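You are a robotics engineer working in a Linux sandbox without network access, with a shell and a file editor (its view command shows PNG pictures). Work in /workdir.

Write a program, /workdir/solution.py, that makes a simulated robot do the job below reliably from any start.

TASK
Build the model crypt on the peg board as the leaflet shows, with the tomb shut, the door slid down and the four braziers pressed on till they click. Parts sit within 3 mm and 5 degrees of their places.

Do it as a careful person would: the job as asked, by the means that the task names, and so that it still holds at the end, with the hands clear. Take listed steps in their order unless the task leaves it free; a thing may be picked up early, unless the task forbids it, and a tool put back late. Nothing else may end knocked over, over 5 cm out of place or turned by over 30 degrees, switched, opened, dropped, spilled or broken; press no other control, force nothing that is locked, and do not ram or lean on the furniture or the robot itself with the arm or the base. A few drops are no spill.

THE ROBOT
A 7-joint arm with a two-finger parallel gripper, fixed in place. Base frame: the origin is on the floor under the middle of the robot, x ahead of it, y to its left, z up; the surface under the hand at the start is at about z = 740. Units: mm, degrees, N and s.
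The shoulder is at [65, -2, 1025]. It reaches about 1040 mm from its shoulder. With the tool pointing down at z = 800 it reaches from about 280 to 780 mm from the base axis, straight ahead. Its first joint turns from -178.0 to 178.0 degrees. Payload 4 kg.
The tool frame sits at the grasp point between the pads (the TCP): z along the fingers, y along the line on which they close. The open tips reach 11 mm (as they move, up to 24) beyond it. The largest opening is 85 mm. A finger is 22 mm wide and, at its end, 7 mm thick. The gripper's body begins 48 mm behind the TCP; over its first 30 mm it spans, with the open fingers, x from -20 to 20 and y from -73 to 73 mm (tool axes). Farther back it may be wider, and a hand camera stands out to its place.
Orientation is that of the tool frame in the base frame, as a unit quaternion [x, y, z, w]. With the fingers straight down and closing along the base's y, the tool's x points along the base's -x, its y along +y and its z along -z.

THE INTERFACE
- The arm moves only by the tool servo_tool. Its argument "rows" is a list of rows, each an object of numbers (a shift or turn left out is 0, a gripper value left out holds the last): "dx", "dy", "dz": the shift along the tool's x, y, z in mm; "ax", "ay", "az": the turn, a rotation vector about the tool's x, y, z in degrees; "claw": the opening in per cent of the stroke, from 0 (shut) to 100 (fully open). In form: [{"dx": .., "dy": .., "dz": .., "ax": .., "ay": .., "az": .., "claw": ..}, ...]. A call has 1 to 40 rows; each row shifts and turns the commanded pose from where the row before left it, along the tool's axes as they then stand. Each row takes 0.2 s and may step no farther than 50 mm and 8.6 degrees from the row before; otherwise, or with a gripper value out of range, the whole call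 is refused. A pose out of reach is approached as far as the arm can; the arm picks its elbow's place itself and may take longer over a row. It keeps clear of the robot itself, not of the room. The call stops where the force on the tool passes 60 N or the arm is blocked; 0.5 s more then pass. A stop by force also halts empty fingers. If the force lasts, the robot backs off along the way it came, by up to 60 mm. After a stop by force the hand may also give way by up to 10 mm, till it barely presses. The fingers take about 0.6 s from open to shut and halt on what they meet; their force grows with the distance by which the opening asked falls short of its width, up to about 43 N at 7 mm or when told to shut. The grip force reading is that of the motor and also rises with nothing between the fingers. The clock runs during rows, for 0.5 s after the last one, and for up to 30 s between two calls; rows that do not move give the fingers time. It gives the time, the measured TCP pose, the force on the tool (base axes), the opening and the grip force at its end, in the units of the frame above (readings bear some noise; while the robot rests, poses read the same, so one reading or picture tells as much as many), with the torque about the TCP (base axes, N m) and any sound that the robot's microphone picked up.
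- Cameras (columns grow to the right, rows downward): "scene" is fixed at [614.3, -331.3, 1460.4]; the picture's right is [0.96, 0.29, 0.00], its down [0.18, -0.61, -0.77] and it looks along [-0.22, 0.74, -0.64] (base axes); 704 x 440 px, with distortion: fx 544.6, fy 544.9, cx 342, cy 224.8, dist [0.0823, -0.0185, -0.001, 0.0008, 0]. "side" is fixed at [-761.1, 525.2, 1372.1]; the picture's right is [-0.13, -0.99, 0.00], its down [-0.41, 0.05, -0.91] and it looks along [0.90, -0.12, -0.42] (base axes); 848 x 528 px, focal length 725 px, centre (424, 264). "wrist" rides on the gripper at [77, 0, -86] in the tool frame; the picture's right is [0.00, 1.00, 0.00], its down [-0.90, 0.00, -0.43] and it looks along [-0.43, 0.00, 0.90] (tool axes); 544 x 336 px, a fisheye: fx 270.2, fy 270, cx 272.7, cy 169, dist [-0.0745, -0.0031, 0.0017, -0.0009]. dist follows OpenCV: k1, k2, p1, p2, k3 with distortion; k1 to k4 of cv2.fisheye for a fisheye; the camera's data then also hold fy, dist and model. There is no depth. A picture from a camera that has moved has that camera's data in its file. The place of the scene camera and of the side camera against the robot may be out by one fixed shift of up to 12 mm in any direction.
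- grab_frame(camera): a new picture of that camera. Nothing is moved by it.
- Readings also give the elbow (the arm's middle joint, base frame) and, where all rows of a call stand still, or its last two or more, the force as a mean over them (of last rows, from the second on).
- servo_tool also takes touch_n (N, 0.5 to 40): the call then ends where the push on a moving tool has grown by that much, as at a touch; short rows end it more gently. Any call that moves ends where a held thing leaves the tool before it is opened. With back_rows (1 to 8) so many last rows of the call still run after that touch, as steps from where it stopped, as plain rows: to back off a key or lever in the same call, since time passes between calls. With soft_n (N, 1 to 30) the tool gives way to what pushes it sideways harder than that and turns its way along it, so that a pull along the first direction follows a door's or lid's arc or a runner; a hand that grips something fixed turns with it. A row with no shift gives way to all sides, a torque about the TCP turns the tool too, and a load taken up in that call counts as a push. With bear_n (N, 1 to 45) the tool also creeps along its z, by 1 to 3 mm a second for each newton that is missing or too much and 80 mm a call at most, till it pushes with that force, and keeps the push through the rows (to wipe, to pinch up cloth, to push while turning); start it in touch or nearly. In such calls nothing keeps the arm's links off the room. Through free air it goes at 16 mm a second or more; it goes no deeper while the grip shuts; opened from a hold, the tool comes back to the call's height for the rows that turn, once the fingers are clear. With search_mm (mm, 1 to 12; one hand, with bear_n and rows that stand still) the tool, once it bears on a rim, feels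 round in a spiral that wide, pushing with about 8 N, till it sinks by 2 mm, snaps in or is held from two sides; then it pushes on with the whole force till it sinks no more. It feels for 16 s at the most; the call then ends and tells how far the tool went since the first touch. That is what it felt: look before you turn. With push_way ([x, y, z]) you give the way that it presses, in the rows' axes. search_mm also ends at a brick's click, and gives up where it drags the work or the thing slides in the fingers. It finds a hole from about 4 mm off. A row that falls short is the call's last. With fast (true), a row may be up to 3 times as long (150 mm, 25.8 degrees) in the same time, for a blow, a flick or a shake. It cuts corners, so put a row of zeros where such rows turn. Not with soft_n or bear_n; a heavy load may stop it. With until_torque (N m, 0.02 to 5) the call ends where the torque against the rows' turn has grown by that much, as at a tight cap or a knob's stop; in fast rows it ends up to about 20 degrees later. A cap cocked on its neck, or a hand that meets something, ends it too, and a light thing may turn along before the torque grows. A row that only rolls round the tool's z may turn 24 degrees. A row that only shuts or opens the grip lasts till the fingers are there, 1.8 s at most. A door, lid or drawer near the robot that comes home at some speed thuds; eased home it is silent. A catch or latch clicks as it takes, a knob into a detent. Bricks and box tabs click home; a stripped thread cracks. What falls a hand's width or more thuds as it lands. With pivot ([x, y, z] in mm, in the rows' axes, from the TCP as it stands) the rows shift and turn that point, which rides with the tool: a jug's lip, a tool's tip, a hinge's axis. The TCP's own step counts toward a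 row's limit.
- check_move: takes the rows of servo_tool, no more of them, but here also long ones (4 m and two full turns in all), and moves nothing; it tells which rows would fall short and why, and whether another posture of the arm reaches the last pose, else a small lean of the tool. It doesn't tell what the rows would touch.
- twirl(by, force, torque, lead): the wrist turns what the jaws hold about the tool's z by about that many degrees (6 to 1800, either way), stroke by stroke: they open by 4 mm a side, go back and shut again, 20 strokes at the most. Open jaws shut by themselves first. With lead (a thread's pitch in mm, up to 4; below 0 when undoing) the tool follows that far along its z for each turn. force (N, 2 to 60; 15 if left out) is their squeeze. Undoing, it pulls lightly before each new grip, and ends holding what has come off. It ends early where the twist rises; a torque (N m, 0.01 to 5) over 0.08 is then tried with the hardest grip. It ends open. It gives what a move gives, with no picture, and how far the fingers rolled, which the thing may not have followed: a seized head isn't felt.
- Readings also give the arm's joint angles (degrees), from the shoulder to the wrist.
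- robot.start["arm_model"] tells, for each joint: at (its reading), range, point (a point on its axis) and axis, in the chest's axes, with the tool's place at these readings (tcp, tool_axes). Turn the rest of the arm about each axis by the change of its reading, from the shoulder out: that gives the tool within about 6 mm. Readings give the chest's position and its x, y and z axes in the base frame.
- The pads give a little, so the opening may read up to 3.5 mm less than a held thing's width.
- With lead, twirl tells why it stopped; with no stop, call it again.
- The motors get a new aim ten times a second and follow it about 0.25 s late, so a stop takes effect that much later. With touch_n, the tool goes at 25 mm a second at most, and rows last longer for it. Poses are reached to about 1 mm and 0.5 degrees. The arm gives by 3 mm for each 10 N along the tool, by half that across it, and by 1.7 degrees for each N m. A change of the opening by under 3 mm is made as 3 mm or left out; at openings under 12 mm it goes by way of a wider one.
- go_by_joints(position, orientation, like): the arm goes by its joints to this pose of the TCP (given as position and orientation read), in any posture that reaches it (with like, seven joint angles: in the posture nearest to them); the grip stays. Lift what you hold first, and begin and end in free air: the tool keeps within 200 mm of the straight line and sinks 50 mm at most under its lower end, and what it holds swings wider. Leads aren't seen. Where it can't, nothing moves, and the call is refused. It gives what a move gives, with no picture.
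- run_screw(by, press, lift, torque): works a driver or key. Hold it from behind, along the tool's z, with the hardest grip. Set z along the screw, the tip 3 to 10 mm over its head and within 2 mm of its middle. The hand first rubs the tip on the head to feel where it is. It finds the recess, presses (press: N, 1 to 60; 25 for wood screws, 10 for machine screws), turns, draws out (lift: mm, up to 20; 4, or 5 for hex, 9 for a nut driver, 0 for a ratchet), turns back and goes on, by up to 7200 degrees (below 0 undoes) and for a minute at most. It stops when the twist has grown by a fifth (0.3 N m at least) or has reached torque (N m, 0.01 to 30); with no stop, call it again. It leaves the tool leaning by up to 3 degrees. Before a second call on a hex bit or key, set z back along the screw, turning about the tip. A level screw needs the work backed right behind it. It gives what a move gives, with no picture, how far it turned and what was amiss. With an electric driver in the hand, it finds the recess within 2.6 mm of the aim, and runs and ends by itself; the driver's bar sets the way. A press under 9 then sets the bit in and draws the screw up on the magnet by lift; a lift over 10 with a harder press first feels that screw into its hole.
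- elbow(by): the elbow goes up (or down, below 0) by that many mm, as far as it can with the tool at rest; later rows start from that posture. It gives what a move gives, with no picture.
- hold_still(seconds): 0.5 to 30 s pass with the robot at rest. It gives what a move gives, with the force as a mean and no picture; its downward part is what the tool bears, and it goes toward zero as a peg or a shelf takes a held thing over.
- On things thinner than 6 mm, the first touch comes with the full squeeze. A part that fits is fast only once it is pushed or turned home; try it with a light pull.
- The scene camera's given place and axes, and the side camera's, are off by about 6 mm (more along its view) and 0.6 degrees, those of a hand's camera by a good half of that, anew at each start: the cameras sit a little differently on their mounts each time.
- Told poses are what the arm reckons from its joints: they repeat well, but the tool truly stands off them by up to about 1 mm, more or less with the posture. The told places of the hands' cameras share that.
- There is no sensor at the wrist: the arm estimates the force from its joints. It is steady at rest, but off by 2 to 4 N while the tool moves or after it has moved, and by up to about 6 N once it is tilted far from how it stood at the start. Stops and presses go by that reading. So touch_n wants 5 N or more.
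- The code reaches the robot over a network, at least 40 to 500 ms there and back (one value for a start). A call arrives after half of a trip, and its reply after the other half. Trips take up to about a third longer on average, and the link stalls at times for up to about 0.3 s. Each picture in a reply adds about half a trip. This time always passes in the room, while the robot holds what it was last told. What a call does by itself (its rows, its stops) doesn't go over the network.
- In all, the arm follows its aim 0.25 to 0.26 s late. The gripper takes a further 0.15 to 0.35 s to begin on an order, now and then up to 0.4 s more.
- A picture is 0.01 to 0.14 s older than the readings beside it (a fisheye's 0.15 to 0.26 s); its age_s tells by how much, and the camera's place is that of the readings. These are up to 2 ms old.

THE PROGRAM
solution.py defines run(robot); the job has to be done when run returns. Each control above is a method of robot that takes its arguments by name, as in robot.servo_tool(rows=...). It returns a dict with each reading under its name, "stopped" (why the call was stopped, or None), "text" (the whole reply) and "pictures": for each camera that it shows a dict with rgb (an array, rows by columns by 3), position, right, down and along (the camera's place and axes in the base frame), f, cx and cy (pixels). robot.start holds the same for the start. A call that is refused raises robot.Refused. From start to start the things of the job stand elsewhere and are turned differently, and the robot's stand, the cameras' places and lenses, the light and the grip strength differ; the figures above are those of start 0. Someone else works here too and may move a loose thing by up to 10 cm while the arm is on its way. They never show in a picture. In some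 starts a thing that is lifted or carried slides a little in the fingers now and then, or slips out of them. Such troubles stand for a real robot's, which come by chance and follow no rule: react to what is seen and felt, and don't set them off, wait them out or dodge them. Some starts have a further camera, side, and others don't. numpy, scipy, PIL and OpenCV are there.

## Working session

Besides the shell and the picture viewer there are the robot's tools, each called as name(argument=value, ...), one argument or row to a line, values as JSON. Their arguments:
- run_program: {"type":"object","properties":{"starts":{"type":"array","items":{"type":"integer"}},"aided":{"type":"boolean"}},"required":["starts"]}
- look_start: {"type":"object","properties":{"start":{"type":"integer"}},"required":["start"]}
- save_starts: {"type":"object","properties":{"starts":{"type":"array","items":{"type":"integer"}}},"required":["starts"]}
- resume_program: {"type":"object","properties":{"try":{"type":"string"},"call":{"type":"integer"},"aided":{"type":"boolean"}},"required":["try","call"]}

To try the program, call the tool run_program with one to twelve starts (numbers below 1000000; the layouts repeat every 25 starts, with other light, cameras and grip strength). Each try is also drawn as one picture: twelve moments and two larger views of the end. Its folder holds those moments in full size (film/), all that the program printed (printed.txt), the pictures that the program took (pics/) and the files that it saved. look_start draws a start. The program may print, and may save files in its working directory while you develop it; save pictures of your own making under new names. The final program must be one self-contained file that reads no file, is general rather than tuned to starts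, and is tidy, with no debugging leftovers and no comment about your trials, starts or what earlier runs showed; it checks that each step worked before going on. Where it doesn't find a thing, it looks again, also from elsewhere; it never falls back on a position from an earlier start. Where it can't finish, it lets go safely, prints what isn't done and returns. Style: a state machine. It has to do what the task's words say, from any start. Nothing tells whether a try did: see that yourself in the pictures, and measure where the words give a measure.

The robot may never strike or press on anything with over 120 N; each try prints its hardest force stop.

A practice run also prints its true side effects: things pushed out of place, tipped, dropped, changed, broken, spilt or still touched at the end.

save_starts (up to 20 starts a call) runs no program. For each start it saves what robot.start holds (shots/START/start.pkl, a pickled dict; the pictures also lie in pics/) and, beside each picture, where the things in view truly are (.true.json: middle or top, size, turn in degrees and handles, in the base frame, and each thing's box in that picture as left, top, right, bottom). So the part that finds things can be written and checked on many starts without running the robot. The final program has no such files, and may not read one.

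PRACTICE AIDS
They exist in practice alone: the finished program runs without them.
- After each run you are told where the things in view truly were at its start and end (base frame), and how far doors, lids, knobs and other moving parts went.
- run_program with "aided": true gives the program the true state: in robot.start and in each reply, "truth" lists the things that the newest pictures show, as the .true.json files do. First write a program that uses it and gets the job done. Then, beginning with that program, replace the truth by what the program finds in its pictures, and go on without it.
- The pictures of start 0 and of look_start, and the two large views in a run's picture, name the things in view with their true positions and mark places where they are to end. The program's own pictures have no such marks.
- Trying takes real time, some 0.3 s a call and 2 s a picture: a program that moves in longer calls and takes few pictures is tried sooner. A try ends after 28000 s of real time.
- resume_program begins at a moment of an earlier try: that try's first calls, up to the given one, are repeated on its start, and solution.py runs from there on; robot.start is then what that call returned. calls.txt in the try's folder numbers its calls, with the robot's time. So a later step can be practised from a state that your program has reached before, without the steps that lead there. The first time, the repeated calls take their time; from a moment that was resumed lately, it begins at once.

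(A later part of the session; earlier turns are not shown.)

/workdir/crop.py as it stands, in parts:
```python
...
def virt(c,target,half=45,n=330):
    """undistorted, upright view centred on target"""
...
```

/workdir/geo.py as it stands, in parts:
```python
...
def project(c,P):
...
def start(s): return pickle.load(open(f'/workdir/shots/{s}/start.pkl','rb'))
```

View /workdir/v/a.png

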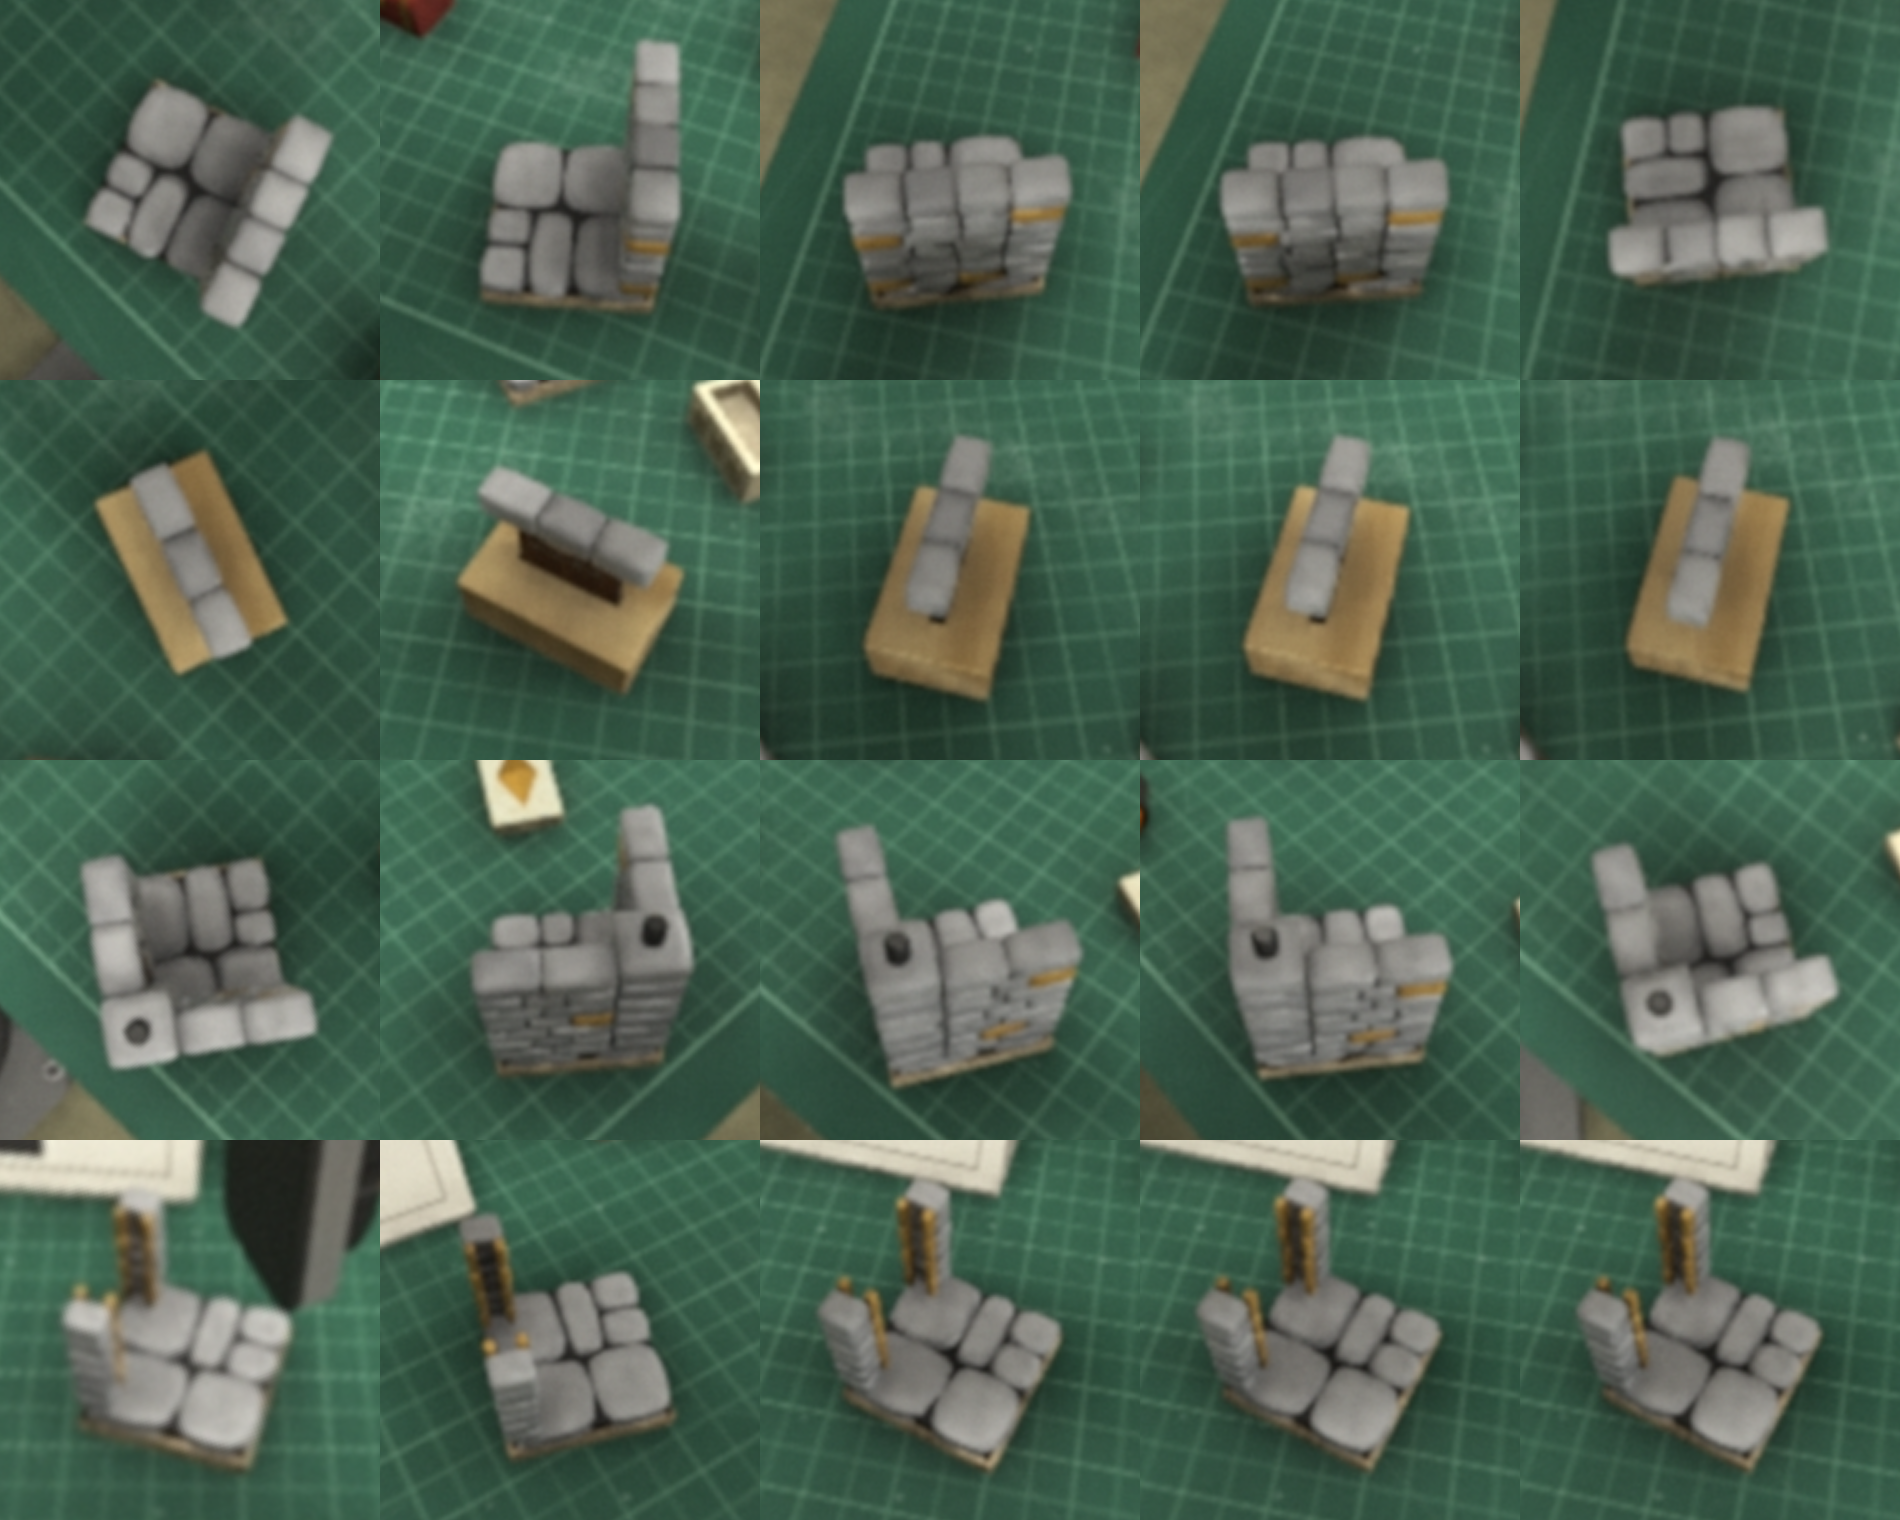

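View /workdir/v/b.png

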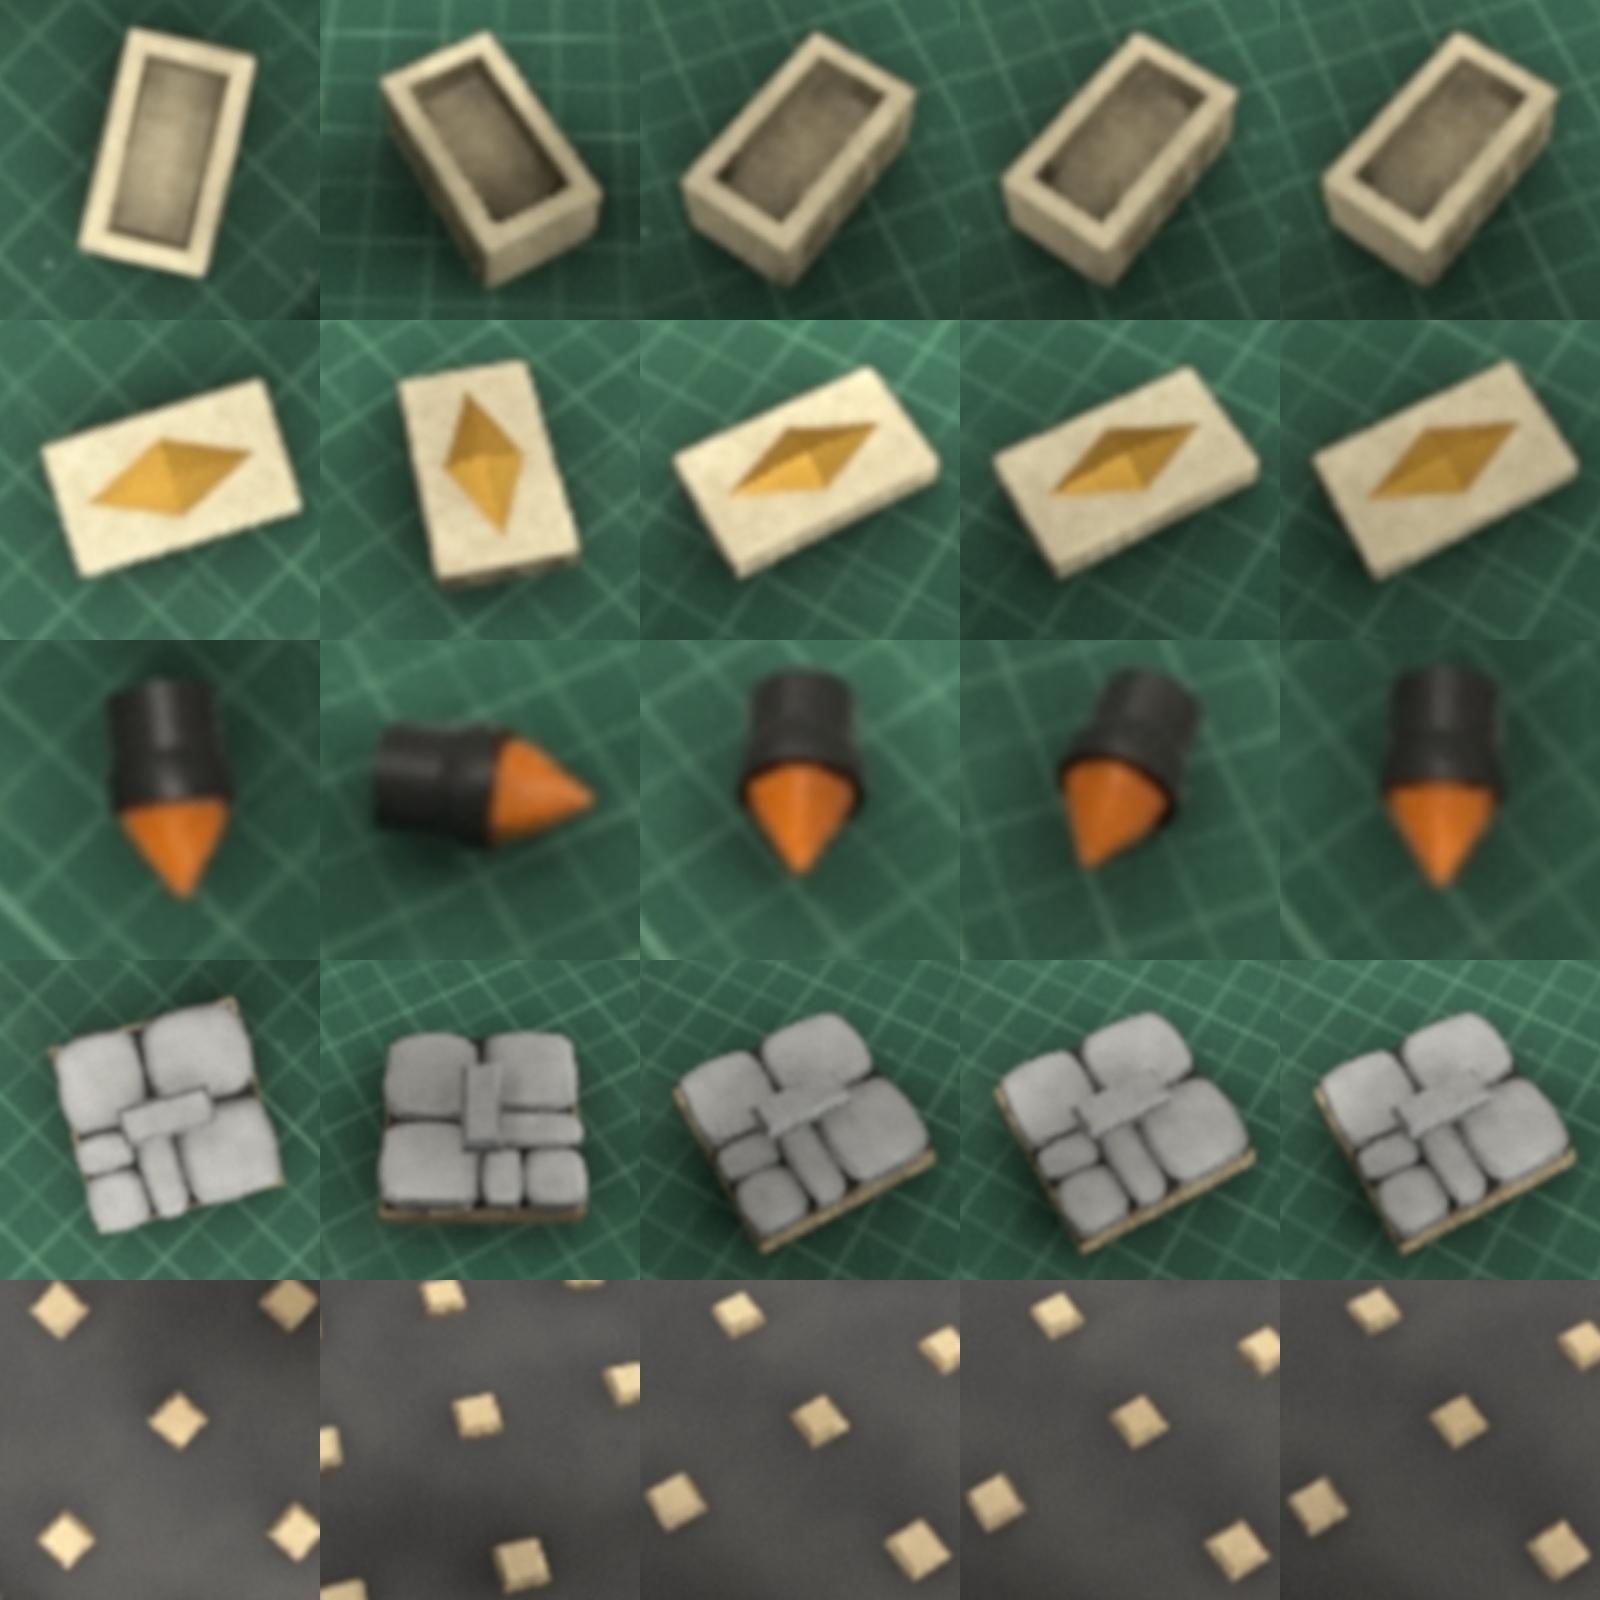

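```bash
cd /workdir; cat > cal0.py <<'E'
from geo import *
from scipy.optimize import least_squares
L=pickle.load(open('runs/004_start0/log.pkl','rb'))
def corr(c,x):
    c=dict(c); R=np.array([c['right'],c['down'],c['along']]).T
    U,_,V=np.linalg.svd(R); R=U@V
    c['position']=np.asarray(c['position'])+R@x[:3]; R=R@Rot.from_rotvec(x[3:6],degrees=True).as_matrix()
    c['right'],c['down'],c['along']=R.T; return c
def pegs(b):
    g=np.array([(i,j) for i in(-1,0,1) for j in(-1,0,1)])*b[4]
    a=np.radians(b[2]); R=np.array([[np.cos(a),-np.sin(a)],[np.sin(a),np.cos(a)]])
    return np.c_[g@R.T+b[:2],np.full(9,b[3])]
if __name__=='__main__':
  b0=np.array([385,352.4,-43,755,51.5])
  obs=[]
  for k,(n,c,r) in enumerate(L):
    im=c['rgb'].astype(np.float32); P=pegs(b0)
    for i,p in enumerate(P):
        d=p-c['position']; D=np.linalg.norm(d)
        if D>330 or -d[2]/D<.75: continue
        u=project(c,p); rad=270*17/D
        if not(rad+30<u[0]<514-rad and rad<u[1]<335-rad) or (u[1]>200 and abs(u[0]-272)>70): continue
        Y,X=np.mgrid[:336,:544]; m=np.hypot(X-u[0],Y-u[1])<rad
        v=im[...,0]-im[...,2]; bg=np.median(v[m]); top=np.percentile(v[m],97)
        if top-bg<20: continue
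        w=np.clip((v-bg-.3*(top-bg))/(.4*(top-bg)),0,1)*m
        A=w.sum()*(D/270)**2
        if 100<A<260: obs.append((k,i,np.array([(w*X).sum(),(w*Y).sum()])/w.sum()))
  def res(x):
    P=pegs(x[6:]); cs={k:corr(L[k][1],x) for k in set(o[0] for o in obs)}
    return np.concatenate([project(cs[k],P[i])-u for k,i,u in obs])
  s=least_squares(res,np.r_[np.zeros(6),b0],loss='soft_l1',f_scale=.3)
  print(len(obs),s.x.round(2),np.median(abs(s.fun)),np.sqrt(np.diag(np.linalg.inv(s.jac.T@s.jac))).round(2)*.3)
  np.save('cal0.npy',s.x)
  r=s.fun.reshape(-1,2)
  for k in sorted(set(o[0] for o in obs)):
    q=r[[o[0]==k for o in obs]]; print(k,len(q),q.mean(0).round(2),q.std(0).round(2))
E
python3 cal0.py; python3 -c "
import cv2,numpy as np
from geo import *
I=[]
for s,cam in ((0,'side'),(1,'scene'),(2,'scene'),(11,'scene'),(21,'scene')):
    d=start(s); c=d['pictures'][cam]; p=np.array(d['position'])
    from crop import virt
    I.append(virt(c,p+[0,0,90],140,400))
cv2.imwrite('v/a.png',(np.hstack(I)/255.)**.6*255)
"
```

```text
65 [ 4.1000e-01 -1.3100e+00 -4.6900e+00  2.3000e-01  2.1000e-01  2.6000e-01
  3.8485e+02  3.5268e+02 -4.3360e+01  7.5720e+02  5.1780e+01] 0.1281965035404724 [0.234 0.279 0.201 0.06  0.057 0.03  0.09  0.093 0.039 0.183 0.036]
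5 2 [-0.07 -0.16] [0.14 0.06]
10 3 [0.06 0.07] [0.09 0.04]
11 1 [ 0.   -0.29] [0. 0.]
15 5 [-0.07 -0.18] [0.07 0.21]
16 2 [ 0.49 -0.08] [0.13 0.13]
17 2 [-0.46  0.14] [0.11 0.01]
18 2 [-0.1  0.1] [0.08 0.  ]
19 2 [-0.12 -0.09] [0.11 0.04]
20 8 [-0.2  0.1] [0.13 0.07]
21 7 [ 0.04 -0.  ] [0.19 0.11]
22 8 [ 0.13 -0.28] [0.16 0.08]
23 8 [-0.04  0.07] [0.1  0.07]
24 9 [0.2  0.11] [0.07 0.12]
35 2 [ 0.23 -0.07] [0.03 0.08]
36 1 [-0.25  0.03] [0. 0.]
40 3 [-0.18  0.13] [0.1  0.16][ WARN:0@0.583] global loadsave.cpp:1063 imwrite_ Unsupported depth image for selected encoder is fallbacked to CV_8U.
```

View /workdir/v/a.png

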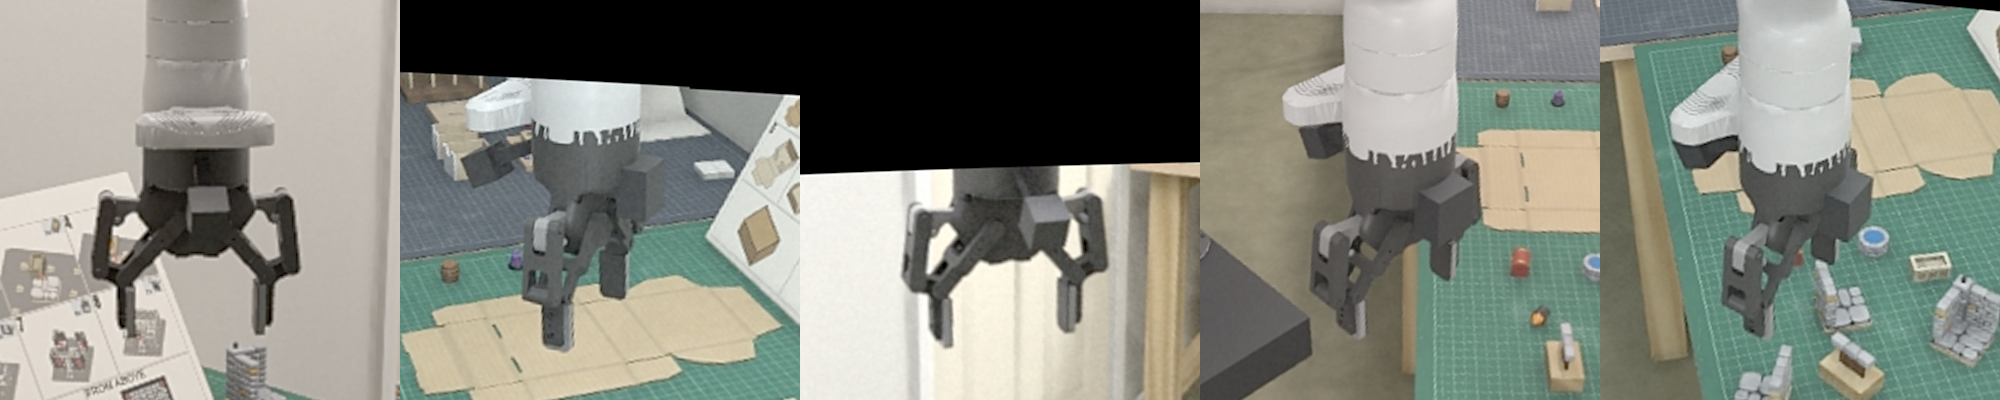

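```bash
cd /workdir; cat > ortho.py <<'E'
from cal0 import *
X=np.load('cal0.npy')
def ortho(c,xy,yaw,z,half=32,n=448):
    a=np.radians(yaw); ex=np.array([np.cos(a),np.sin(a),0]); ey=np.array([-np.sin(a),np.cos(a),0])
    g=np.linspace(-half,half,n); U,V=np.meshgrid(g,-g)
    P=np.array([*xy,z])+U[...,None]*ex+V[...,None]*ey
    uv=project(c,P).astype(np.float32)
    im=cv2.remap(np.ascontiguousarray(c['rgb'][...,::-1]),uv[...,0],uv[...,1],cv2.INTER_CUBIC)
    for t in range(-30,31,5):
        k=int(round((t+half)/(2*half)*(n-1))); l=14 if t%10==0 else 7
        for q in (0,n-l): 
            cv2.line(im,(k,q),(k,q+l),(0,0,255),1); cv2.line(im,(q,k),(q+l,k),(0,0,255),1)
    return im
if __name__=='__main__':
  def V(n): return [corr(c,X) for m,c,r in L if m==n]
  rows=[]
  rows.append([ortho(V('wall')[0],(87,423),-117,802),ortho(V('corner2')[0],(399,104),99,802),ortho(V('corner2')[0],(399,104),99,808),ortho(V('doorway')[1],(638,303),28,793)])
  rows.append([ortho(V('floor')[0],(527,243),-75,752),ortho(V('door')[0],(205,442),-65,794),ortho(V('door')[0],(205,442),-65,766),ortho(V('doorway')[2],(638,303),28,793)])
  rows.append([ortho(V('tomb')[0],(292,458),-14,758),ortho(V('lid')[0],(484,131),-73,749),ortho(V('brazier')[0],(320,170),96,749),ortho(V('board')[0],X[6:8]+Rot.from_euler('z',X[8],degrees=True).apply([0,-80,0])[:2],X[8],755)])
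  cv2.imwrite('v/a.png',np.vstack([np.hstack(r) for r in rows]))
E
python3 ortho.py
```

```text
(no output)
```

View /workdir/v/a.png

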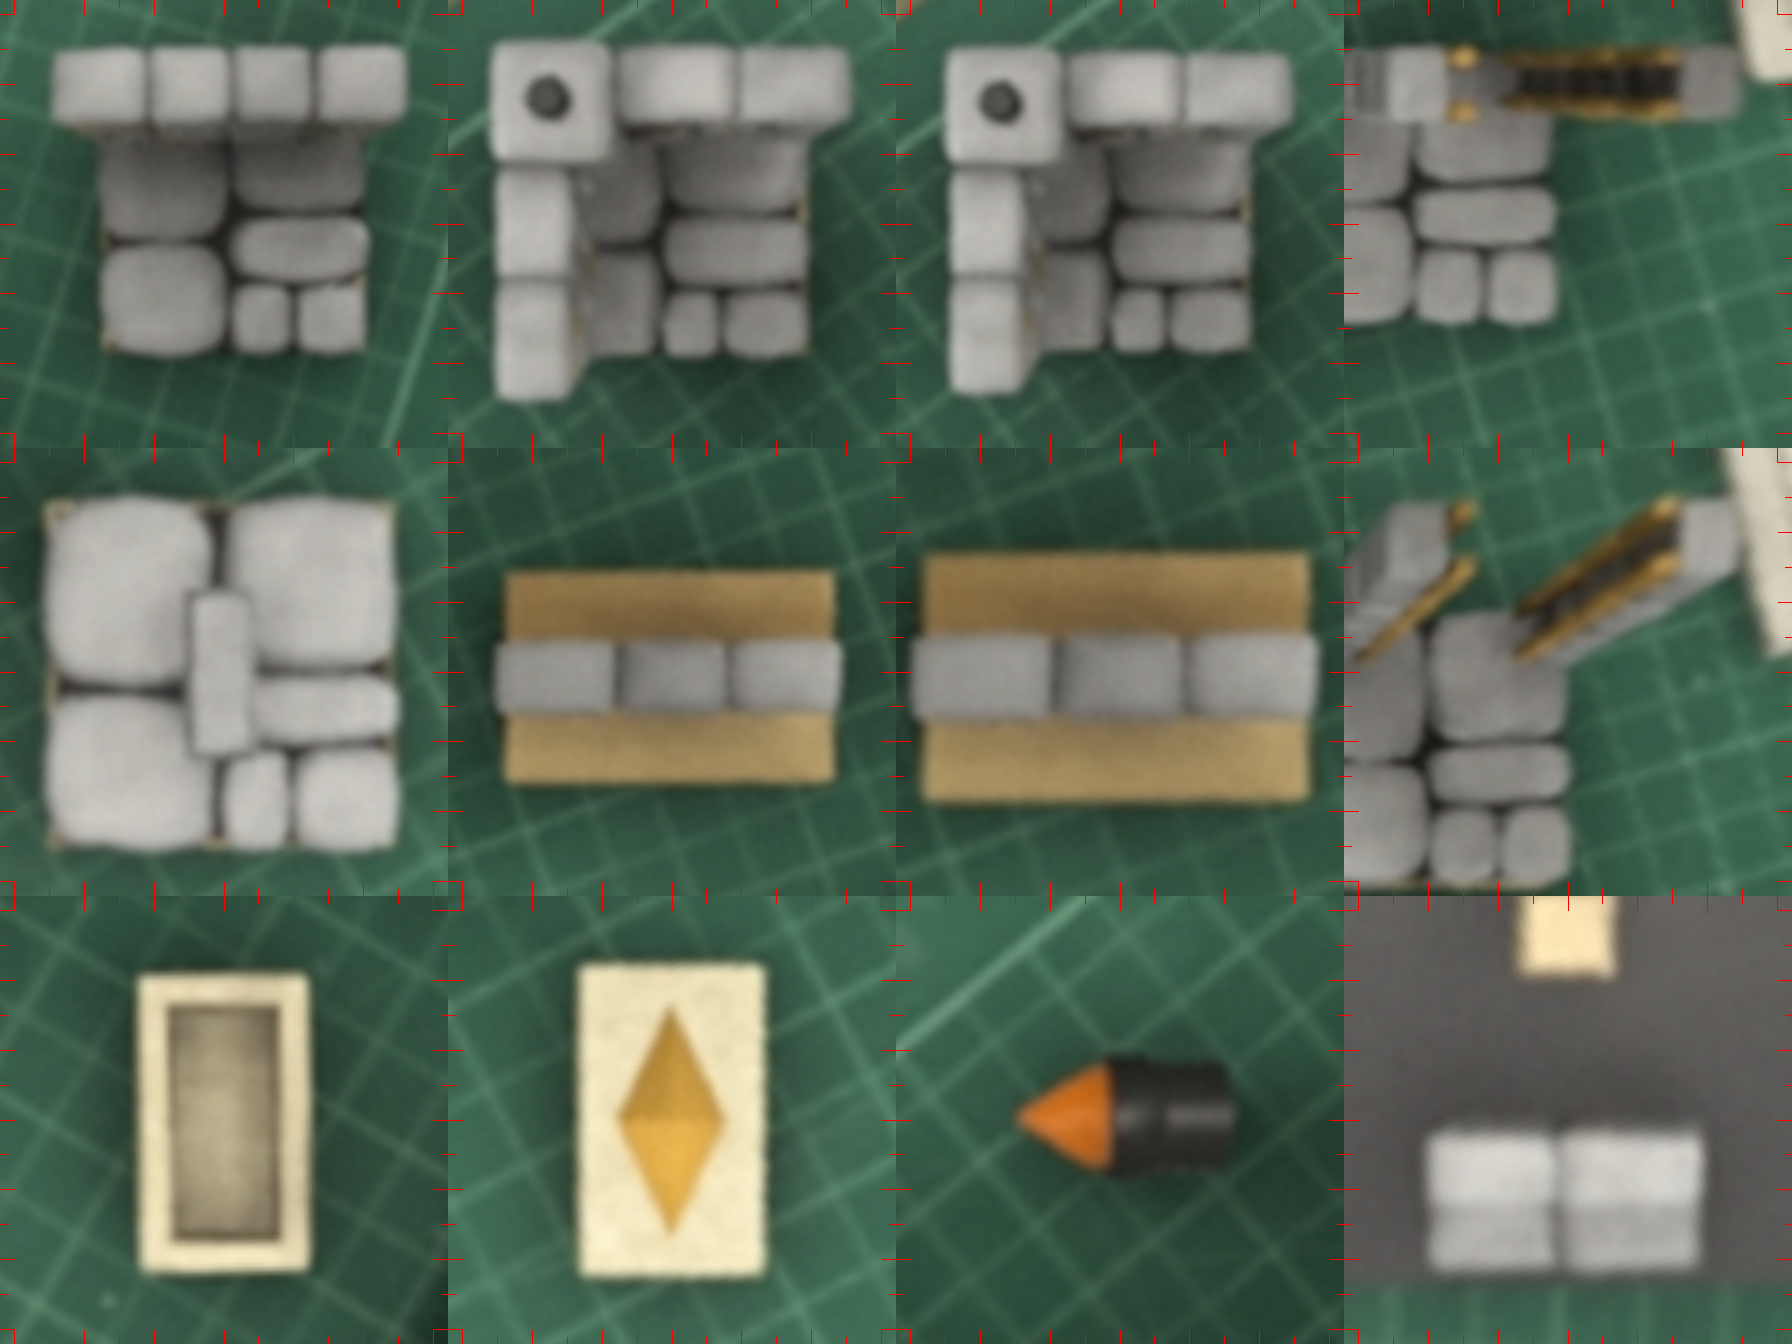

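```bash
mkdir -p /workdir/src /workdir/exp; cd /workdir; cat > exp/base.py <<'E'
import numpy as np, pickle
from scipy.spatial.transform import Rotation as Rot
np.set_printoptions(precision=2,suppress=True,linewidth=200)
def frame(x=0,y=0,z=0,yaw=0,pitch=0,roll=0):
    T=np.eye(4); T[:3,:3]=Rot.from_euler('ZYX',[yaw,pitch,roll],degrees=True).as_matrix(); T[:3,3]=x,y,z; return T
inv=np.linalg.inv
DOWN=frame(pitch=180)
def ik(T):
    W=T[:3,3]-309.5*T[:3,2]-[60,0,1024.8]; a,b=420.8,314.3; D=np.linalg.norm(W)
    j1=np.arctan2(W[1],W[0]); j4=np.pi-np.arccos(np.clip((a*a+b*b-D*D)/(2*a*b),-1,1))
    j2=np.arccos(W[2]/D)-np.arccos(np.clip((a*a+D*D-b*b)/(2*a*D),-1,1))
    M=Rot.from_euler('ZY',[j1,j2+j4]).as_matrix().T@T[:3,:3]@np.diag([-1.,-1,1])
    return np.degrees([j1,j2,0,j4,-np.arctan2(M[1,2],M[0,2]),np.arccos(M[2,2]),-np.arctan2(M[2,1],-M[2,0])])
def tip(w): return -32.4+np.sqrt(57.15**2-(w/2-4.9)**2)
class A:
    def __init__(s,robot): s.robot=robot; s.r=robot.start; s.log=[]
    @property
    def T(s):
        T=np.eye(4); T[:3,:3]=Rot.from_quat(s.r['orientation']).as_matrix(); T[:3,3]=s.r['position']; return T
    def say(s,tag=''):
        r=s.r; extra={k:v for k,v in r.items() if k not in ('stopped','text','t','position','orientation','contact_force','mean force','ft_torque','gripper_width','finger_force','joint angles','elbow',"joints allow a turn about the tool's z of",'chest position','chest axes','pictures','truth','arm_model')}
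        print(tag,'t',r['t'],'p',r['position'],'F',r.get('mean force',r['contact_force']),'w',r['gripper_width'],r['finger_force'],r['stopped'] or '',extra or '')
    def rows(s,poses,claw=None,still=2,**kw):
        rows=[]; T=s.T
        for U in poses:
            D=inv(T)@U; T=U
            rows.append(dict(zip(['dx','dy','dz','ax','ay','az'],map(float,[*D[:3,3],*Rot.from_matrix(D[:3,:3]).as_rotvec(degrees=True)]))))
        rows+=[{'dx':0.0} for _ in range(still)]
        if claw is not None: rows[0]['claw']=float(np.clip(claw/.85,0,100))
        for k in range(0,len(rows),40):
            s.r=s.robot.servo_tool(rows=rows[k:k+40],**kw)
            if s.r['stopped']: break
    def line(s,U,step=35,**kw):
        T=s.T; rv=Rot.from_matrix(T[:3,:3].T@U[:3,:3]).as_rotvec()
        n=int(max(np.linalg.norm(U[:3,3]-T[:3,3])/step,np.degrees(np.linalg.norm(rv))/8))+1
        P=[]
        for i in range(1,n+1):
            V=np.eye(4); V[:3,:3]=T[:3,:3]@Rot.from_rotvec(rv*i/n).as_matrix(); V[:3,3]=T[:3,3]+(U[:3,3]-T[:3,3])*i/n; P.append(V)
        s.rows(P,**kw)
    def transit(s,U,h=900,**kw):
        T=s.T; A_=T.copy(); A_[2,3]=max(h,T[2,3]); B=U.copy(); B[2,3]=max(h,U[2,3])
        if A_[2,3]-T[2,3]>2: s.line(A_,still=0)
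        qa,qb=ik(A_),ik(B); n=int(max(np.linalg.norm(B[:3,3]-A_[:3,3])/35,(abs(qb-qa)[[0,1,3,4,5,6]].sum())/9))+2
        P=[]
        for i in range(1,n+1):
            q=np.radians(qa+(qb-qa)*i/n); V=np.eye(4)
            V[:3,:3]=(Rot.from_euler('ZY',[q[0],q[1]+q[3]])*Rot.from_euler('ZYZ',[-q[4],q[5],np.pi-q[6]])).as_matrix(); V[:3,3]=A_[:3,3]+(B[:3,3]-A_[:3,3])*i/n; P.append(V)
        Q=[];T=s.T
        for V in P:
            rv=Rot.from_matrix(T[:3,:3].T@V[:3,:3]).as_rotvec()
            if np.degrees(np.linalg.norm(rv))>8:
                H=np.eye(4); H[:3,:3]=T[:3,:3]@Rot.from_rotvec(rv/2).as_matrix(); H[:3,3]=(T[:3,3]+V[:3,3])/2; Q.append(H)
            Q.append(V); T=V
        s.rows(Q,**kw); s.line(U)
    def up(s,dz,**kw): s.line(frame(z=dz)@s.T,**kw)
    def grip(s,w): s.rows([],claw=w,still=2)
    def joints(s,U):
        s.r=s.robot.go_by_joints(position=list(map(float,U[:3,3])),orientation=list(map(float,Rot.from_matrix(U[:3,:3]).as_quat())),like=list(map(float,ik(U))))
    def pic(s,name,cam='wrist'):
        g=s.robot.grab_frame(camera=cam); s.log.append((name,g['pictures'][cam],{k:v for k,v in s.r.items() if k!='pictures'})); return g
    def save(s): pickle.dump(s.log,open('log.pkl','wb'))
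E
cat > exp/e1.py <<'E'
def run(robot):
    a=A(robot)
    H=frame(350,300,950,yaw=45+180)@DOWN
    a.joints(H); a.say('home'); print(a.r['joint angles'],ik(a.T))
    for w in (85,51,26,0):
        a.transit(frame(530,170,790,yaw=150)@DOWN,h=790,claw=w); print(a.r['joint angles'],ik(a.T))
        a.line(frame(530,170,740+tip(w)+6,yaw=150)@DOWN); a.say('pre')
        a.up(-12,step=1,touch_n=6,still=0); a.say('touch w=%d pred %.1f'%(w,740+tip(w)))
        a.r=robot.hold_still(seconds=.5); a.say('hold')
        if w==0:
            print(a.r['text'])
            a.up(-3); a.say('push3')
            a.rows([]); a.say('zero')
            a.rows([]); a.say('zero')
            a.up(1); a.say('up1')
            a.up(1); a.say('up1')
        a.up(20)
    B=frame(384.85,352.68,752,yaw=-43.36)
    G=frame(z=2+tip(51),yaw=-90)@DOWN
    P=frame(527,243,740,yaw=-75)
    a.transit(frame(z=60)@P@G,claw=70); a.pic('prepick'); print(a.r['joint angles'],ik(a.T))
    a.line(P@G); a.grip(0); a.say('grip'); a.pic('grip')
    a.transit(frame(z=40)@B@G,h=850); a.say('above'); a.pic('above'); print(a.r['joint angles'],ik(a.T))
    for dx,dy,yaw in ((4,0,0),(0,4,0),(3,0,0),(0,3,0),(2,0,0),(0,2,0),(0,0,6),(1,0,0),(0,0,0)):
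        a.line(frame(z=12)@B@frame(dx,dy,0,yaw)@G); a.say('pre %s'%((dx,dy,yaw),))
        a.up(-16,step=2,touch_n=10,still=0); a.say('   touch')
        print('      ->',(inv(B)@a.T@inv(G))[:3,3])
        a.up(14)
    a.save()
E
cat exp/base.py exp/e1.py > solution.py
```

```text
(no output)
```

run_program(
  starts=[0],
)

```text
start 0: the program ran to its end; ended at 115 s after 71 calls; force stops 0; side effects: none; picture: runs/005_start0/film.png
truly, at the start (base frame, mm): peg board middle [381.0, 348.0, 752.0], turned -43.0 degrees; pegged floor tile middle [527.0, 243.0, 749.0], turned -75.0 degrees; crypt wall tile middle [87.0, 423.0, 771.0], turned -117.0 degrees; crypt wall tile middle [236.0, 643.0, 771.0], turned -154.0 degrees; crypt wall tile middle [648.0, 158.0, 771.0], turned -112.0 degrees; grooved doorway tile middle [638.0, 303.0, 766.0], turned 28.0 degrees; crypt corner tile middle [172.0, 350.0, 777.0], turned 82.0 degrees; crypt corner tile middle [774.0, 309.0, 777.0], turned -62.0 degrees; crypt corner tile middle [399.0, 104.0, 777.0], turned 99.0 degrees; crypt corner tile middle [266.0, 543.0, 777.0], turned -102.0 degrees; model tomb middle [292.0, 458.0, 749.0], turned -14.0 degrees; tomb lid middle [484.0, 131.0, 746.0], turned -73.0 degrees; model plank door middle [205.0, 442.0, 769.0], turned -65.0 degrees; model brazier middle [414.0, 499.0, 749.0], turned 117.0 degrees; model brazier middle [320.0, 170.0, 749.0], turned 96.0 degrees; model brazier middle [226.0, 262.0, 749.0], turned 116.0 degrees
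truly, at the end (base frame, mm): peg board middle [381.0, 348.0, 752.0], turned -43.0 degrees; pegged floor tile middle [449.0, 202.0, 749.0], turned -76.0 degrees; crypt wall tile middle [87.0, 423.0, 771.0], turned -117.0 degrees; crypt wall tile middle [236.0, 643.0, 771.0], turned -154.0 degrees; crypt wall tile middle [648.0, 158.0, 771.0], turned -112.0 degrees; grooved doorway tile middle [638.0, 303.0, 766.0], turned 28.0 degrees; crypt corner tile middle [172.0, 350.0, 777.0], turned 82.0 degrees; crypt corner tile middle [774.0, 309.0, 777.0], turned -62.0 degrees; crypt corner tile middle [399.0, 104.0, 777.0], turned 99.0 degrees; crypt corner tile middle [266.0, 543.0, 777.0], turned -102.0 degrees; model tomb middle [292.0, 458.0, 749.0], turned -14.0 degrees; tomb lid middle [484.0, 131.0, 746.0], turned -73.0 degrees; model plank door middle [205.0, 442.0, 769.0], turned -65.0 degrees; model brazier middle [414.0, 499.0, 749.0], turned 117.0 degrees; model brazier middle [320.0, 170.0, 749.0], turned 96.0 degrees; model brazier middle [226.0, 262.0, 749.0], turned 116.0 degrees
ed pose now lies on the row's line, as far along as the tool got"}
      -> [0.24 3.39 7.59]
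pre (2, 0, 0) t 92.2 p [385.6, 351.2, 787.0] F [1.41, 1.64, 0.99] w 0.0 33.3  
   touch t 94.2 p [386.5, 351.7, 782.3] F [1.5, 0.4, 2.4] w 0.0 32.5 stopped in row 7: the force on the tool changed by as much as was asked; the commanded pose now lies on the row's line, as far along as the tool got {'stopped in row 7': "the force on the tool changed by as much as was asked; the commanded pose now lies on the row's line, as far along as the tool got"}
      -> [1.92 0.3  7.39]
pre (0, 2, 0) t 96.9 p [386.3, 354.0, 786.6] F [1.24, 0.36, 1.45] w 0.0 33.3  
   touch t 99.0 p [386.5, 353.9, 782.4] F [0.5, 0.1, 2.8] w 0.0 33.0 stopped in row 7: the force on the tool changed by as much as was asked; the commanded pose now lies on the row's line, as far along as the tool got {'stopped in row 7': "the force on the tool changed by as much as was asked; the commanded pose now lies on the row's line, as far along as the tool got"}
      -> [0.36 2.02 7.49]
pre (0, 0, 6) t 101.6 p [384.3, 352.5, 786.7] F [0.78, -0.29, 0.85] w 0.0 32.9  
   touch t 103.7 p [384.4, 352.7, 782.5] F [1.6, -0.8, 0.8] w 0.0 32.7 stopped in row 7: the force on the tool changed by as much as was asked; the commanded pose now lies on the row's line, as far along as the tool got {'stopped in row 7': "the force on the tool changed by as much as was asked; the commanded pose now lies on the row's line, as far along as the tool got"}
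      -> [-0.34 -0.29  7.59]
pre (1, 0, 0) t 106.3 p [386.0, 352.0, 787.2] F [1.68, -0.16, 0.01] w 0.0 33.5  
   touch t 108.4 p [386.3, 352.2, 782.5] F [1.9, 0.0, -0.3] w 0.0 33.1 stopped in row 7: the force on the tool changed by as much as was asked; the commanded pose now lies on the row's line, as far along as the tool got {'stopped in row 7': "the force on the tool changed by as much as was asked; the commanded pose now lies on the row's line, as far along as the tool got"}
      -> [1.38 0.65 7.59]
pre (0, 0, 0) t 111.1 p [384.8, 352.9, 787.0] F [0.55, 1.91, 0.79] w 0.0 33.4  
   touch t 113.2 p [385.1, 353.2, 782.4] F [-0.1, 2.4, 2.3] w 0.0 32.9 stopped in row 7: the force on the tool changed by as much as was asked; the commanded pose now lies on the row's line, as far along as the tool got {'stopped in row 7': "the force on the tool changed by as much as was asked; the commanded pose now lies on the row's line, as far along as the tool got"}
      -> [-0.18  0.55  7.49]
```

```bash
cd /workdir; cat $(ls -d runs/* | tail -1)/printed.txt | head -50
```

```text
home t 6.6 p [349.9, 299.6, 950.2] F [-0.4, 3.0, 0.4] w 85.1 0.0  
[45.5, 20.3, -0.1, 100.2, -0.1, 59.4, -0.7] [ 45.86  20.3    0.   100.25  -0.12  59.4   -0.88]
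[31.0, 43.6, 17.6, 95.3, -17.0, 43.4, -35.8] [ 20.11  43.     0.    94.67   0.67  42.09 -50.88]
pre t 13.4 p [530.9, 168.9, 760.1] F [0.94, -0.49, 9.0] w 85.6 0.5  
touch w=85 pred 750.6 t 15.2 p [530.6, 169.2, 760.1] F [1.7, 1.4, 5.6] w 85.1 0.5 stopped in row 5: the force on the tool changed by as much as was asked; the commanded pose now lies on the row's line, as far along as the tool got {'stopped in row 5': "the force on the tool changed by as much as was asked; the commanded pose now lies on the row's line, as far along as the tool got"}
hold t 16.4 p [530.4, 170.0, 760.2] F [2.23, 0.88, 5.15] w 85.1 0.8  
[30.1, 43.6, 16.8, 95.3, -17.3, 43.3, -35.1] [ 19.71  43.02   0.    94.85  -0.47  41.78 -49.38]
pre t 23.0 p [530.1, 169.7, 767.2] F [1.69, 0.7, 1.87] w 51.3 0.1  
touch w=51 pred 760.9 t 26.1 p [529.7, 169.7, 760.0] F [-0.1, 0.7, 3.0] w 51.3 0.1 stopped in row 12: the force on the tool changed by as much as was asked; the commanded pose now lies on the row's line, as far along as the tool got {'stopped in row 12': "the force on the tool changed by as much as was asked; the commanded pose now lies on the row's line, as far along as the tool got"}
hold t 27.4 p [529.7, 169.7, 760.0] F [-0.25, 0.81, 2.96] w 51.3 0.0  
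[29.9, 43.8, 16.7, 94.8, -17.0, 44.1, -35.3] [ 19.67  43.25   0.    94.35  -0.47  42.46 -49.34]
pre t 33.9 p [529.8, 170.1, 770.5] F [0.92, 2.46, 0.04] w 26.0 0.0  
touch w=26 pred 764.2 t 37.0 p [529.9, 169.8, 763.2] F [0.6, 2.6, 2.6] w 26.0 0.0 stopped in row 12: the force on the tool changed by as much as was asked; the commanded pose now lies on the row's line, as far along as the tool got {'stopped in row 12': "the force on the tool changed by as much as was asked; the commanded pose now lies on the row's line, as far along as the tool got"}
hold t 38.2 p [529.9, 169.8, 763.2] F [0.59, 2.63, 2.26] w 26.0 0.1  
[30.5, 43.8, 17.0, 94.9, -16.7, 43.8, -35.9] [ 20.11  43.15   0.    94.58   0.34  42.14 -50.26]
pre t 44.7 p [529.4, 169.6, 770.8] F [2.77, 0.62, -0.16] w 0.0 32.3  
touch w=0 pred 764.5 t 47.5 p [529.8, 169.4, 763.1] F [1.5, 0.5, 1.3] w 0.0 32.3 stopped in row 11: the force on the tool changed by as much as was asked; the commanded pose now lies on the row's line, as far along as the tool got {'stopped in row 11': "the force on the tool changed by as much as was asked; the commanded pose now lies on the row's line, as far along as the tool got"}
hold t 48.7 p [529.9, 169.4, 763.1] F [1.54, 0.5, 0.91] w 0.0 32.2  
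t: 48.7
position: [529.9, 169.4, 763.1]
orientation: [0.966, -0.259, 0.002, 0.001]
contact_force: [1.7, 0.6, 0.9]
mean force: [1.54, 0.5, 0.91]
ft_torque: [0.03, 0.27, 0.13]
gripper_width: 0.0
finger_force: 32.2
joint angles: [29.8, 46.4, 15.9, 95.7, -17.6, 40.3, -35.0]
elbow: [328.9, 146.9, 1313.2]
chest position: [0.2, 0.1, 1024.8]
chest axes: [[1.0, 0.0, 0.0], [0.0, 1.0, 0.0], [0.0, 0.0, 1.0]]
push3 t 50.0 p [529.9, 169.4, 763.0] F [0.06, -0.19, 6.29] w 0.0 32.3  
zero t 51.2 p [529.9, 169.4, 763.0] F [0.01, -0.17, 6.49] w 0.0 31.9  
zero t 52.3 p [529.9, 169.4, 763.0] F [0.0, -0.12, 6.51] w 0.0 32.5  
up1 t 53.6 p [529.9, 169.4, 763.0] F [0.44, 0.09, 4.85] w 0.0 32.6  
up1 t 55.0 p [529.9, 169.4, 763.1] F [0.98, 0.35, 3.24] w 0.0 32.1  
[30.9, 42.6, 6.2, 87.6, -5.8, 50.1, -7.7] [ 27.35  42.62   0.    87.44  -0.42  49.83 -12.15]
grip t 66.1 p [527.8, 243.0, 763.6] F [1.61, 1.11, 1.47] w 0.0 33.2  
above t 71.8 p [384.8, 352.8, 815.2] F [1.04, 1.79, 1.92] w 0.0 33.2  
[46.6, 38.8, -1.1, 97.7, 1.2, 43.5, -1.7] [47.43 38.78  0.   97.75  0.15 43.51 -0.98]
pre (4, 0, 0) t 73.5 p [388.2, 349.9, 786.5] F [0.62, 1.22, 1.51] w 0.0 33.5  
   touch t 75.4 p [387.9, 350.0, 782.5] F [-0.6, 0.2, 4.0] w 0.0 33.6 stopped in row 6: the force on the tool changed by as much as was asked; the commanded pose now lies on the row's line, as far along as the tool got {'stopped in row 6': "the force on the tool changed by as much as was asked; the commanded pose now lies on the row's line, as far along as the tool got"}
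      -> [4.03 0.31 7.59]
pre (0, 4, 0) t 78.1 p [387.6, 355.6, 787.0] F [1.25, 0.61, 1.06] w 0.0 34.0  
   touch t 80.2 p [387.6, 355.8, 782.6] F [1.3, 1.3, 2.0] w 0.0 33.2 stopped in row 7: the force on the tool changed by as much as was asked; the commanded pose now lies on the row's line, as far along as the tool got {'stopped in row 7': "the force on the tool changed by as much as was asked; the commanded pose now lies on the row's line, as far along as the tool got"}
      -> [-0.26  4.11  7.69]
pre (3, 0, 0) t 82.8 p [386.9, 350.6, 787.6] F [1.04, 1.33, 1.94] w 0.0 33.1  
   touch t 84.9 p [387.2, 351.2, 782.8] F [1.9, 0.4, 2.1] w 0.0 33.3 stopped in row 7: the force on the tool changed by as much as was asked; the commanded pose now lies on the row's line, as far along as the tool got {'stopped in row 7': "the force on the tool changed by as much as was asked; the commanded pose now lies on the row's line, as far along as the tool got"}
      -> [2.77 0.42 7.89]
pre (0, 3, 0) t 87.5 p [387.0, 354.7, 786.1] F [3.51, 2.45, -0.16] w 0.0 33.4  
   touch t 89.5 p [387.4, 355.1, 782.5] F [2.5, 1.5, 0.7] w 0.0 33.7 stopped in row 6: the force on the tool changed by as much as was asked; the commanded pose now lies on the row's line, as far along as the tool got {'stopped in row 6': "the force on the tool changed by as much as was asked; the commanded pose now lies on the row's line, as far along as the tool got"}
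```

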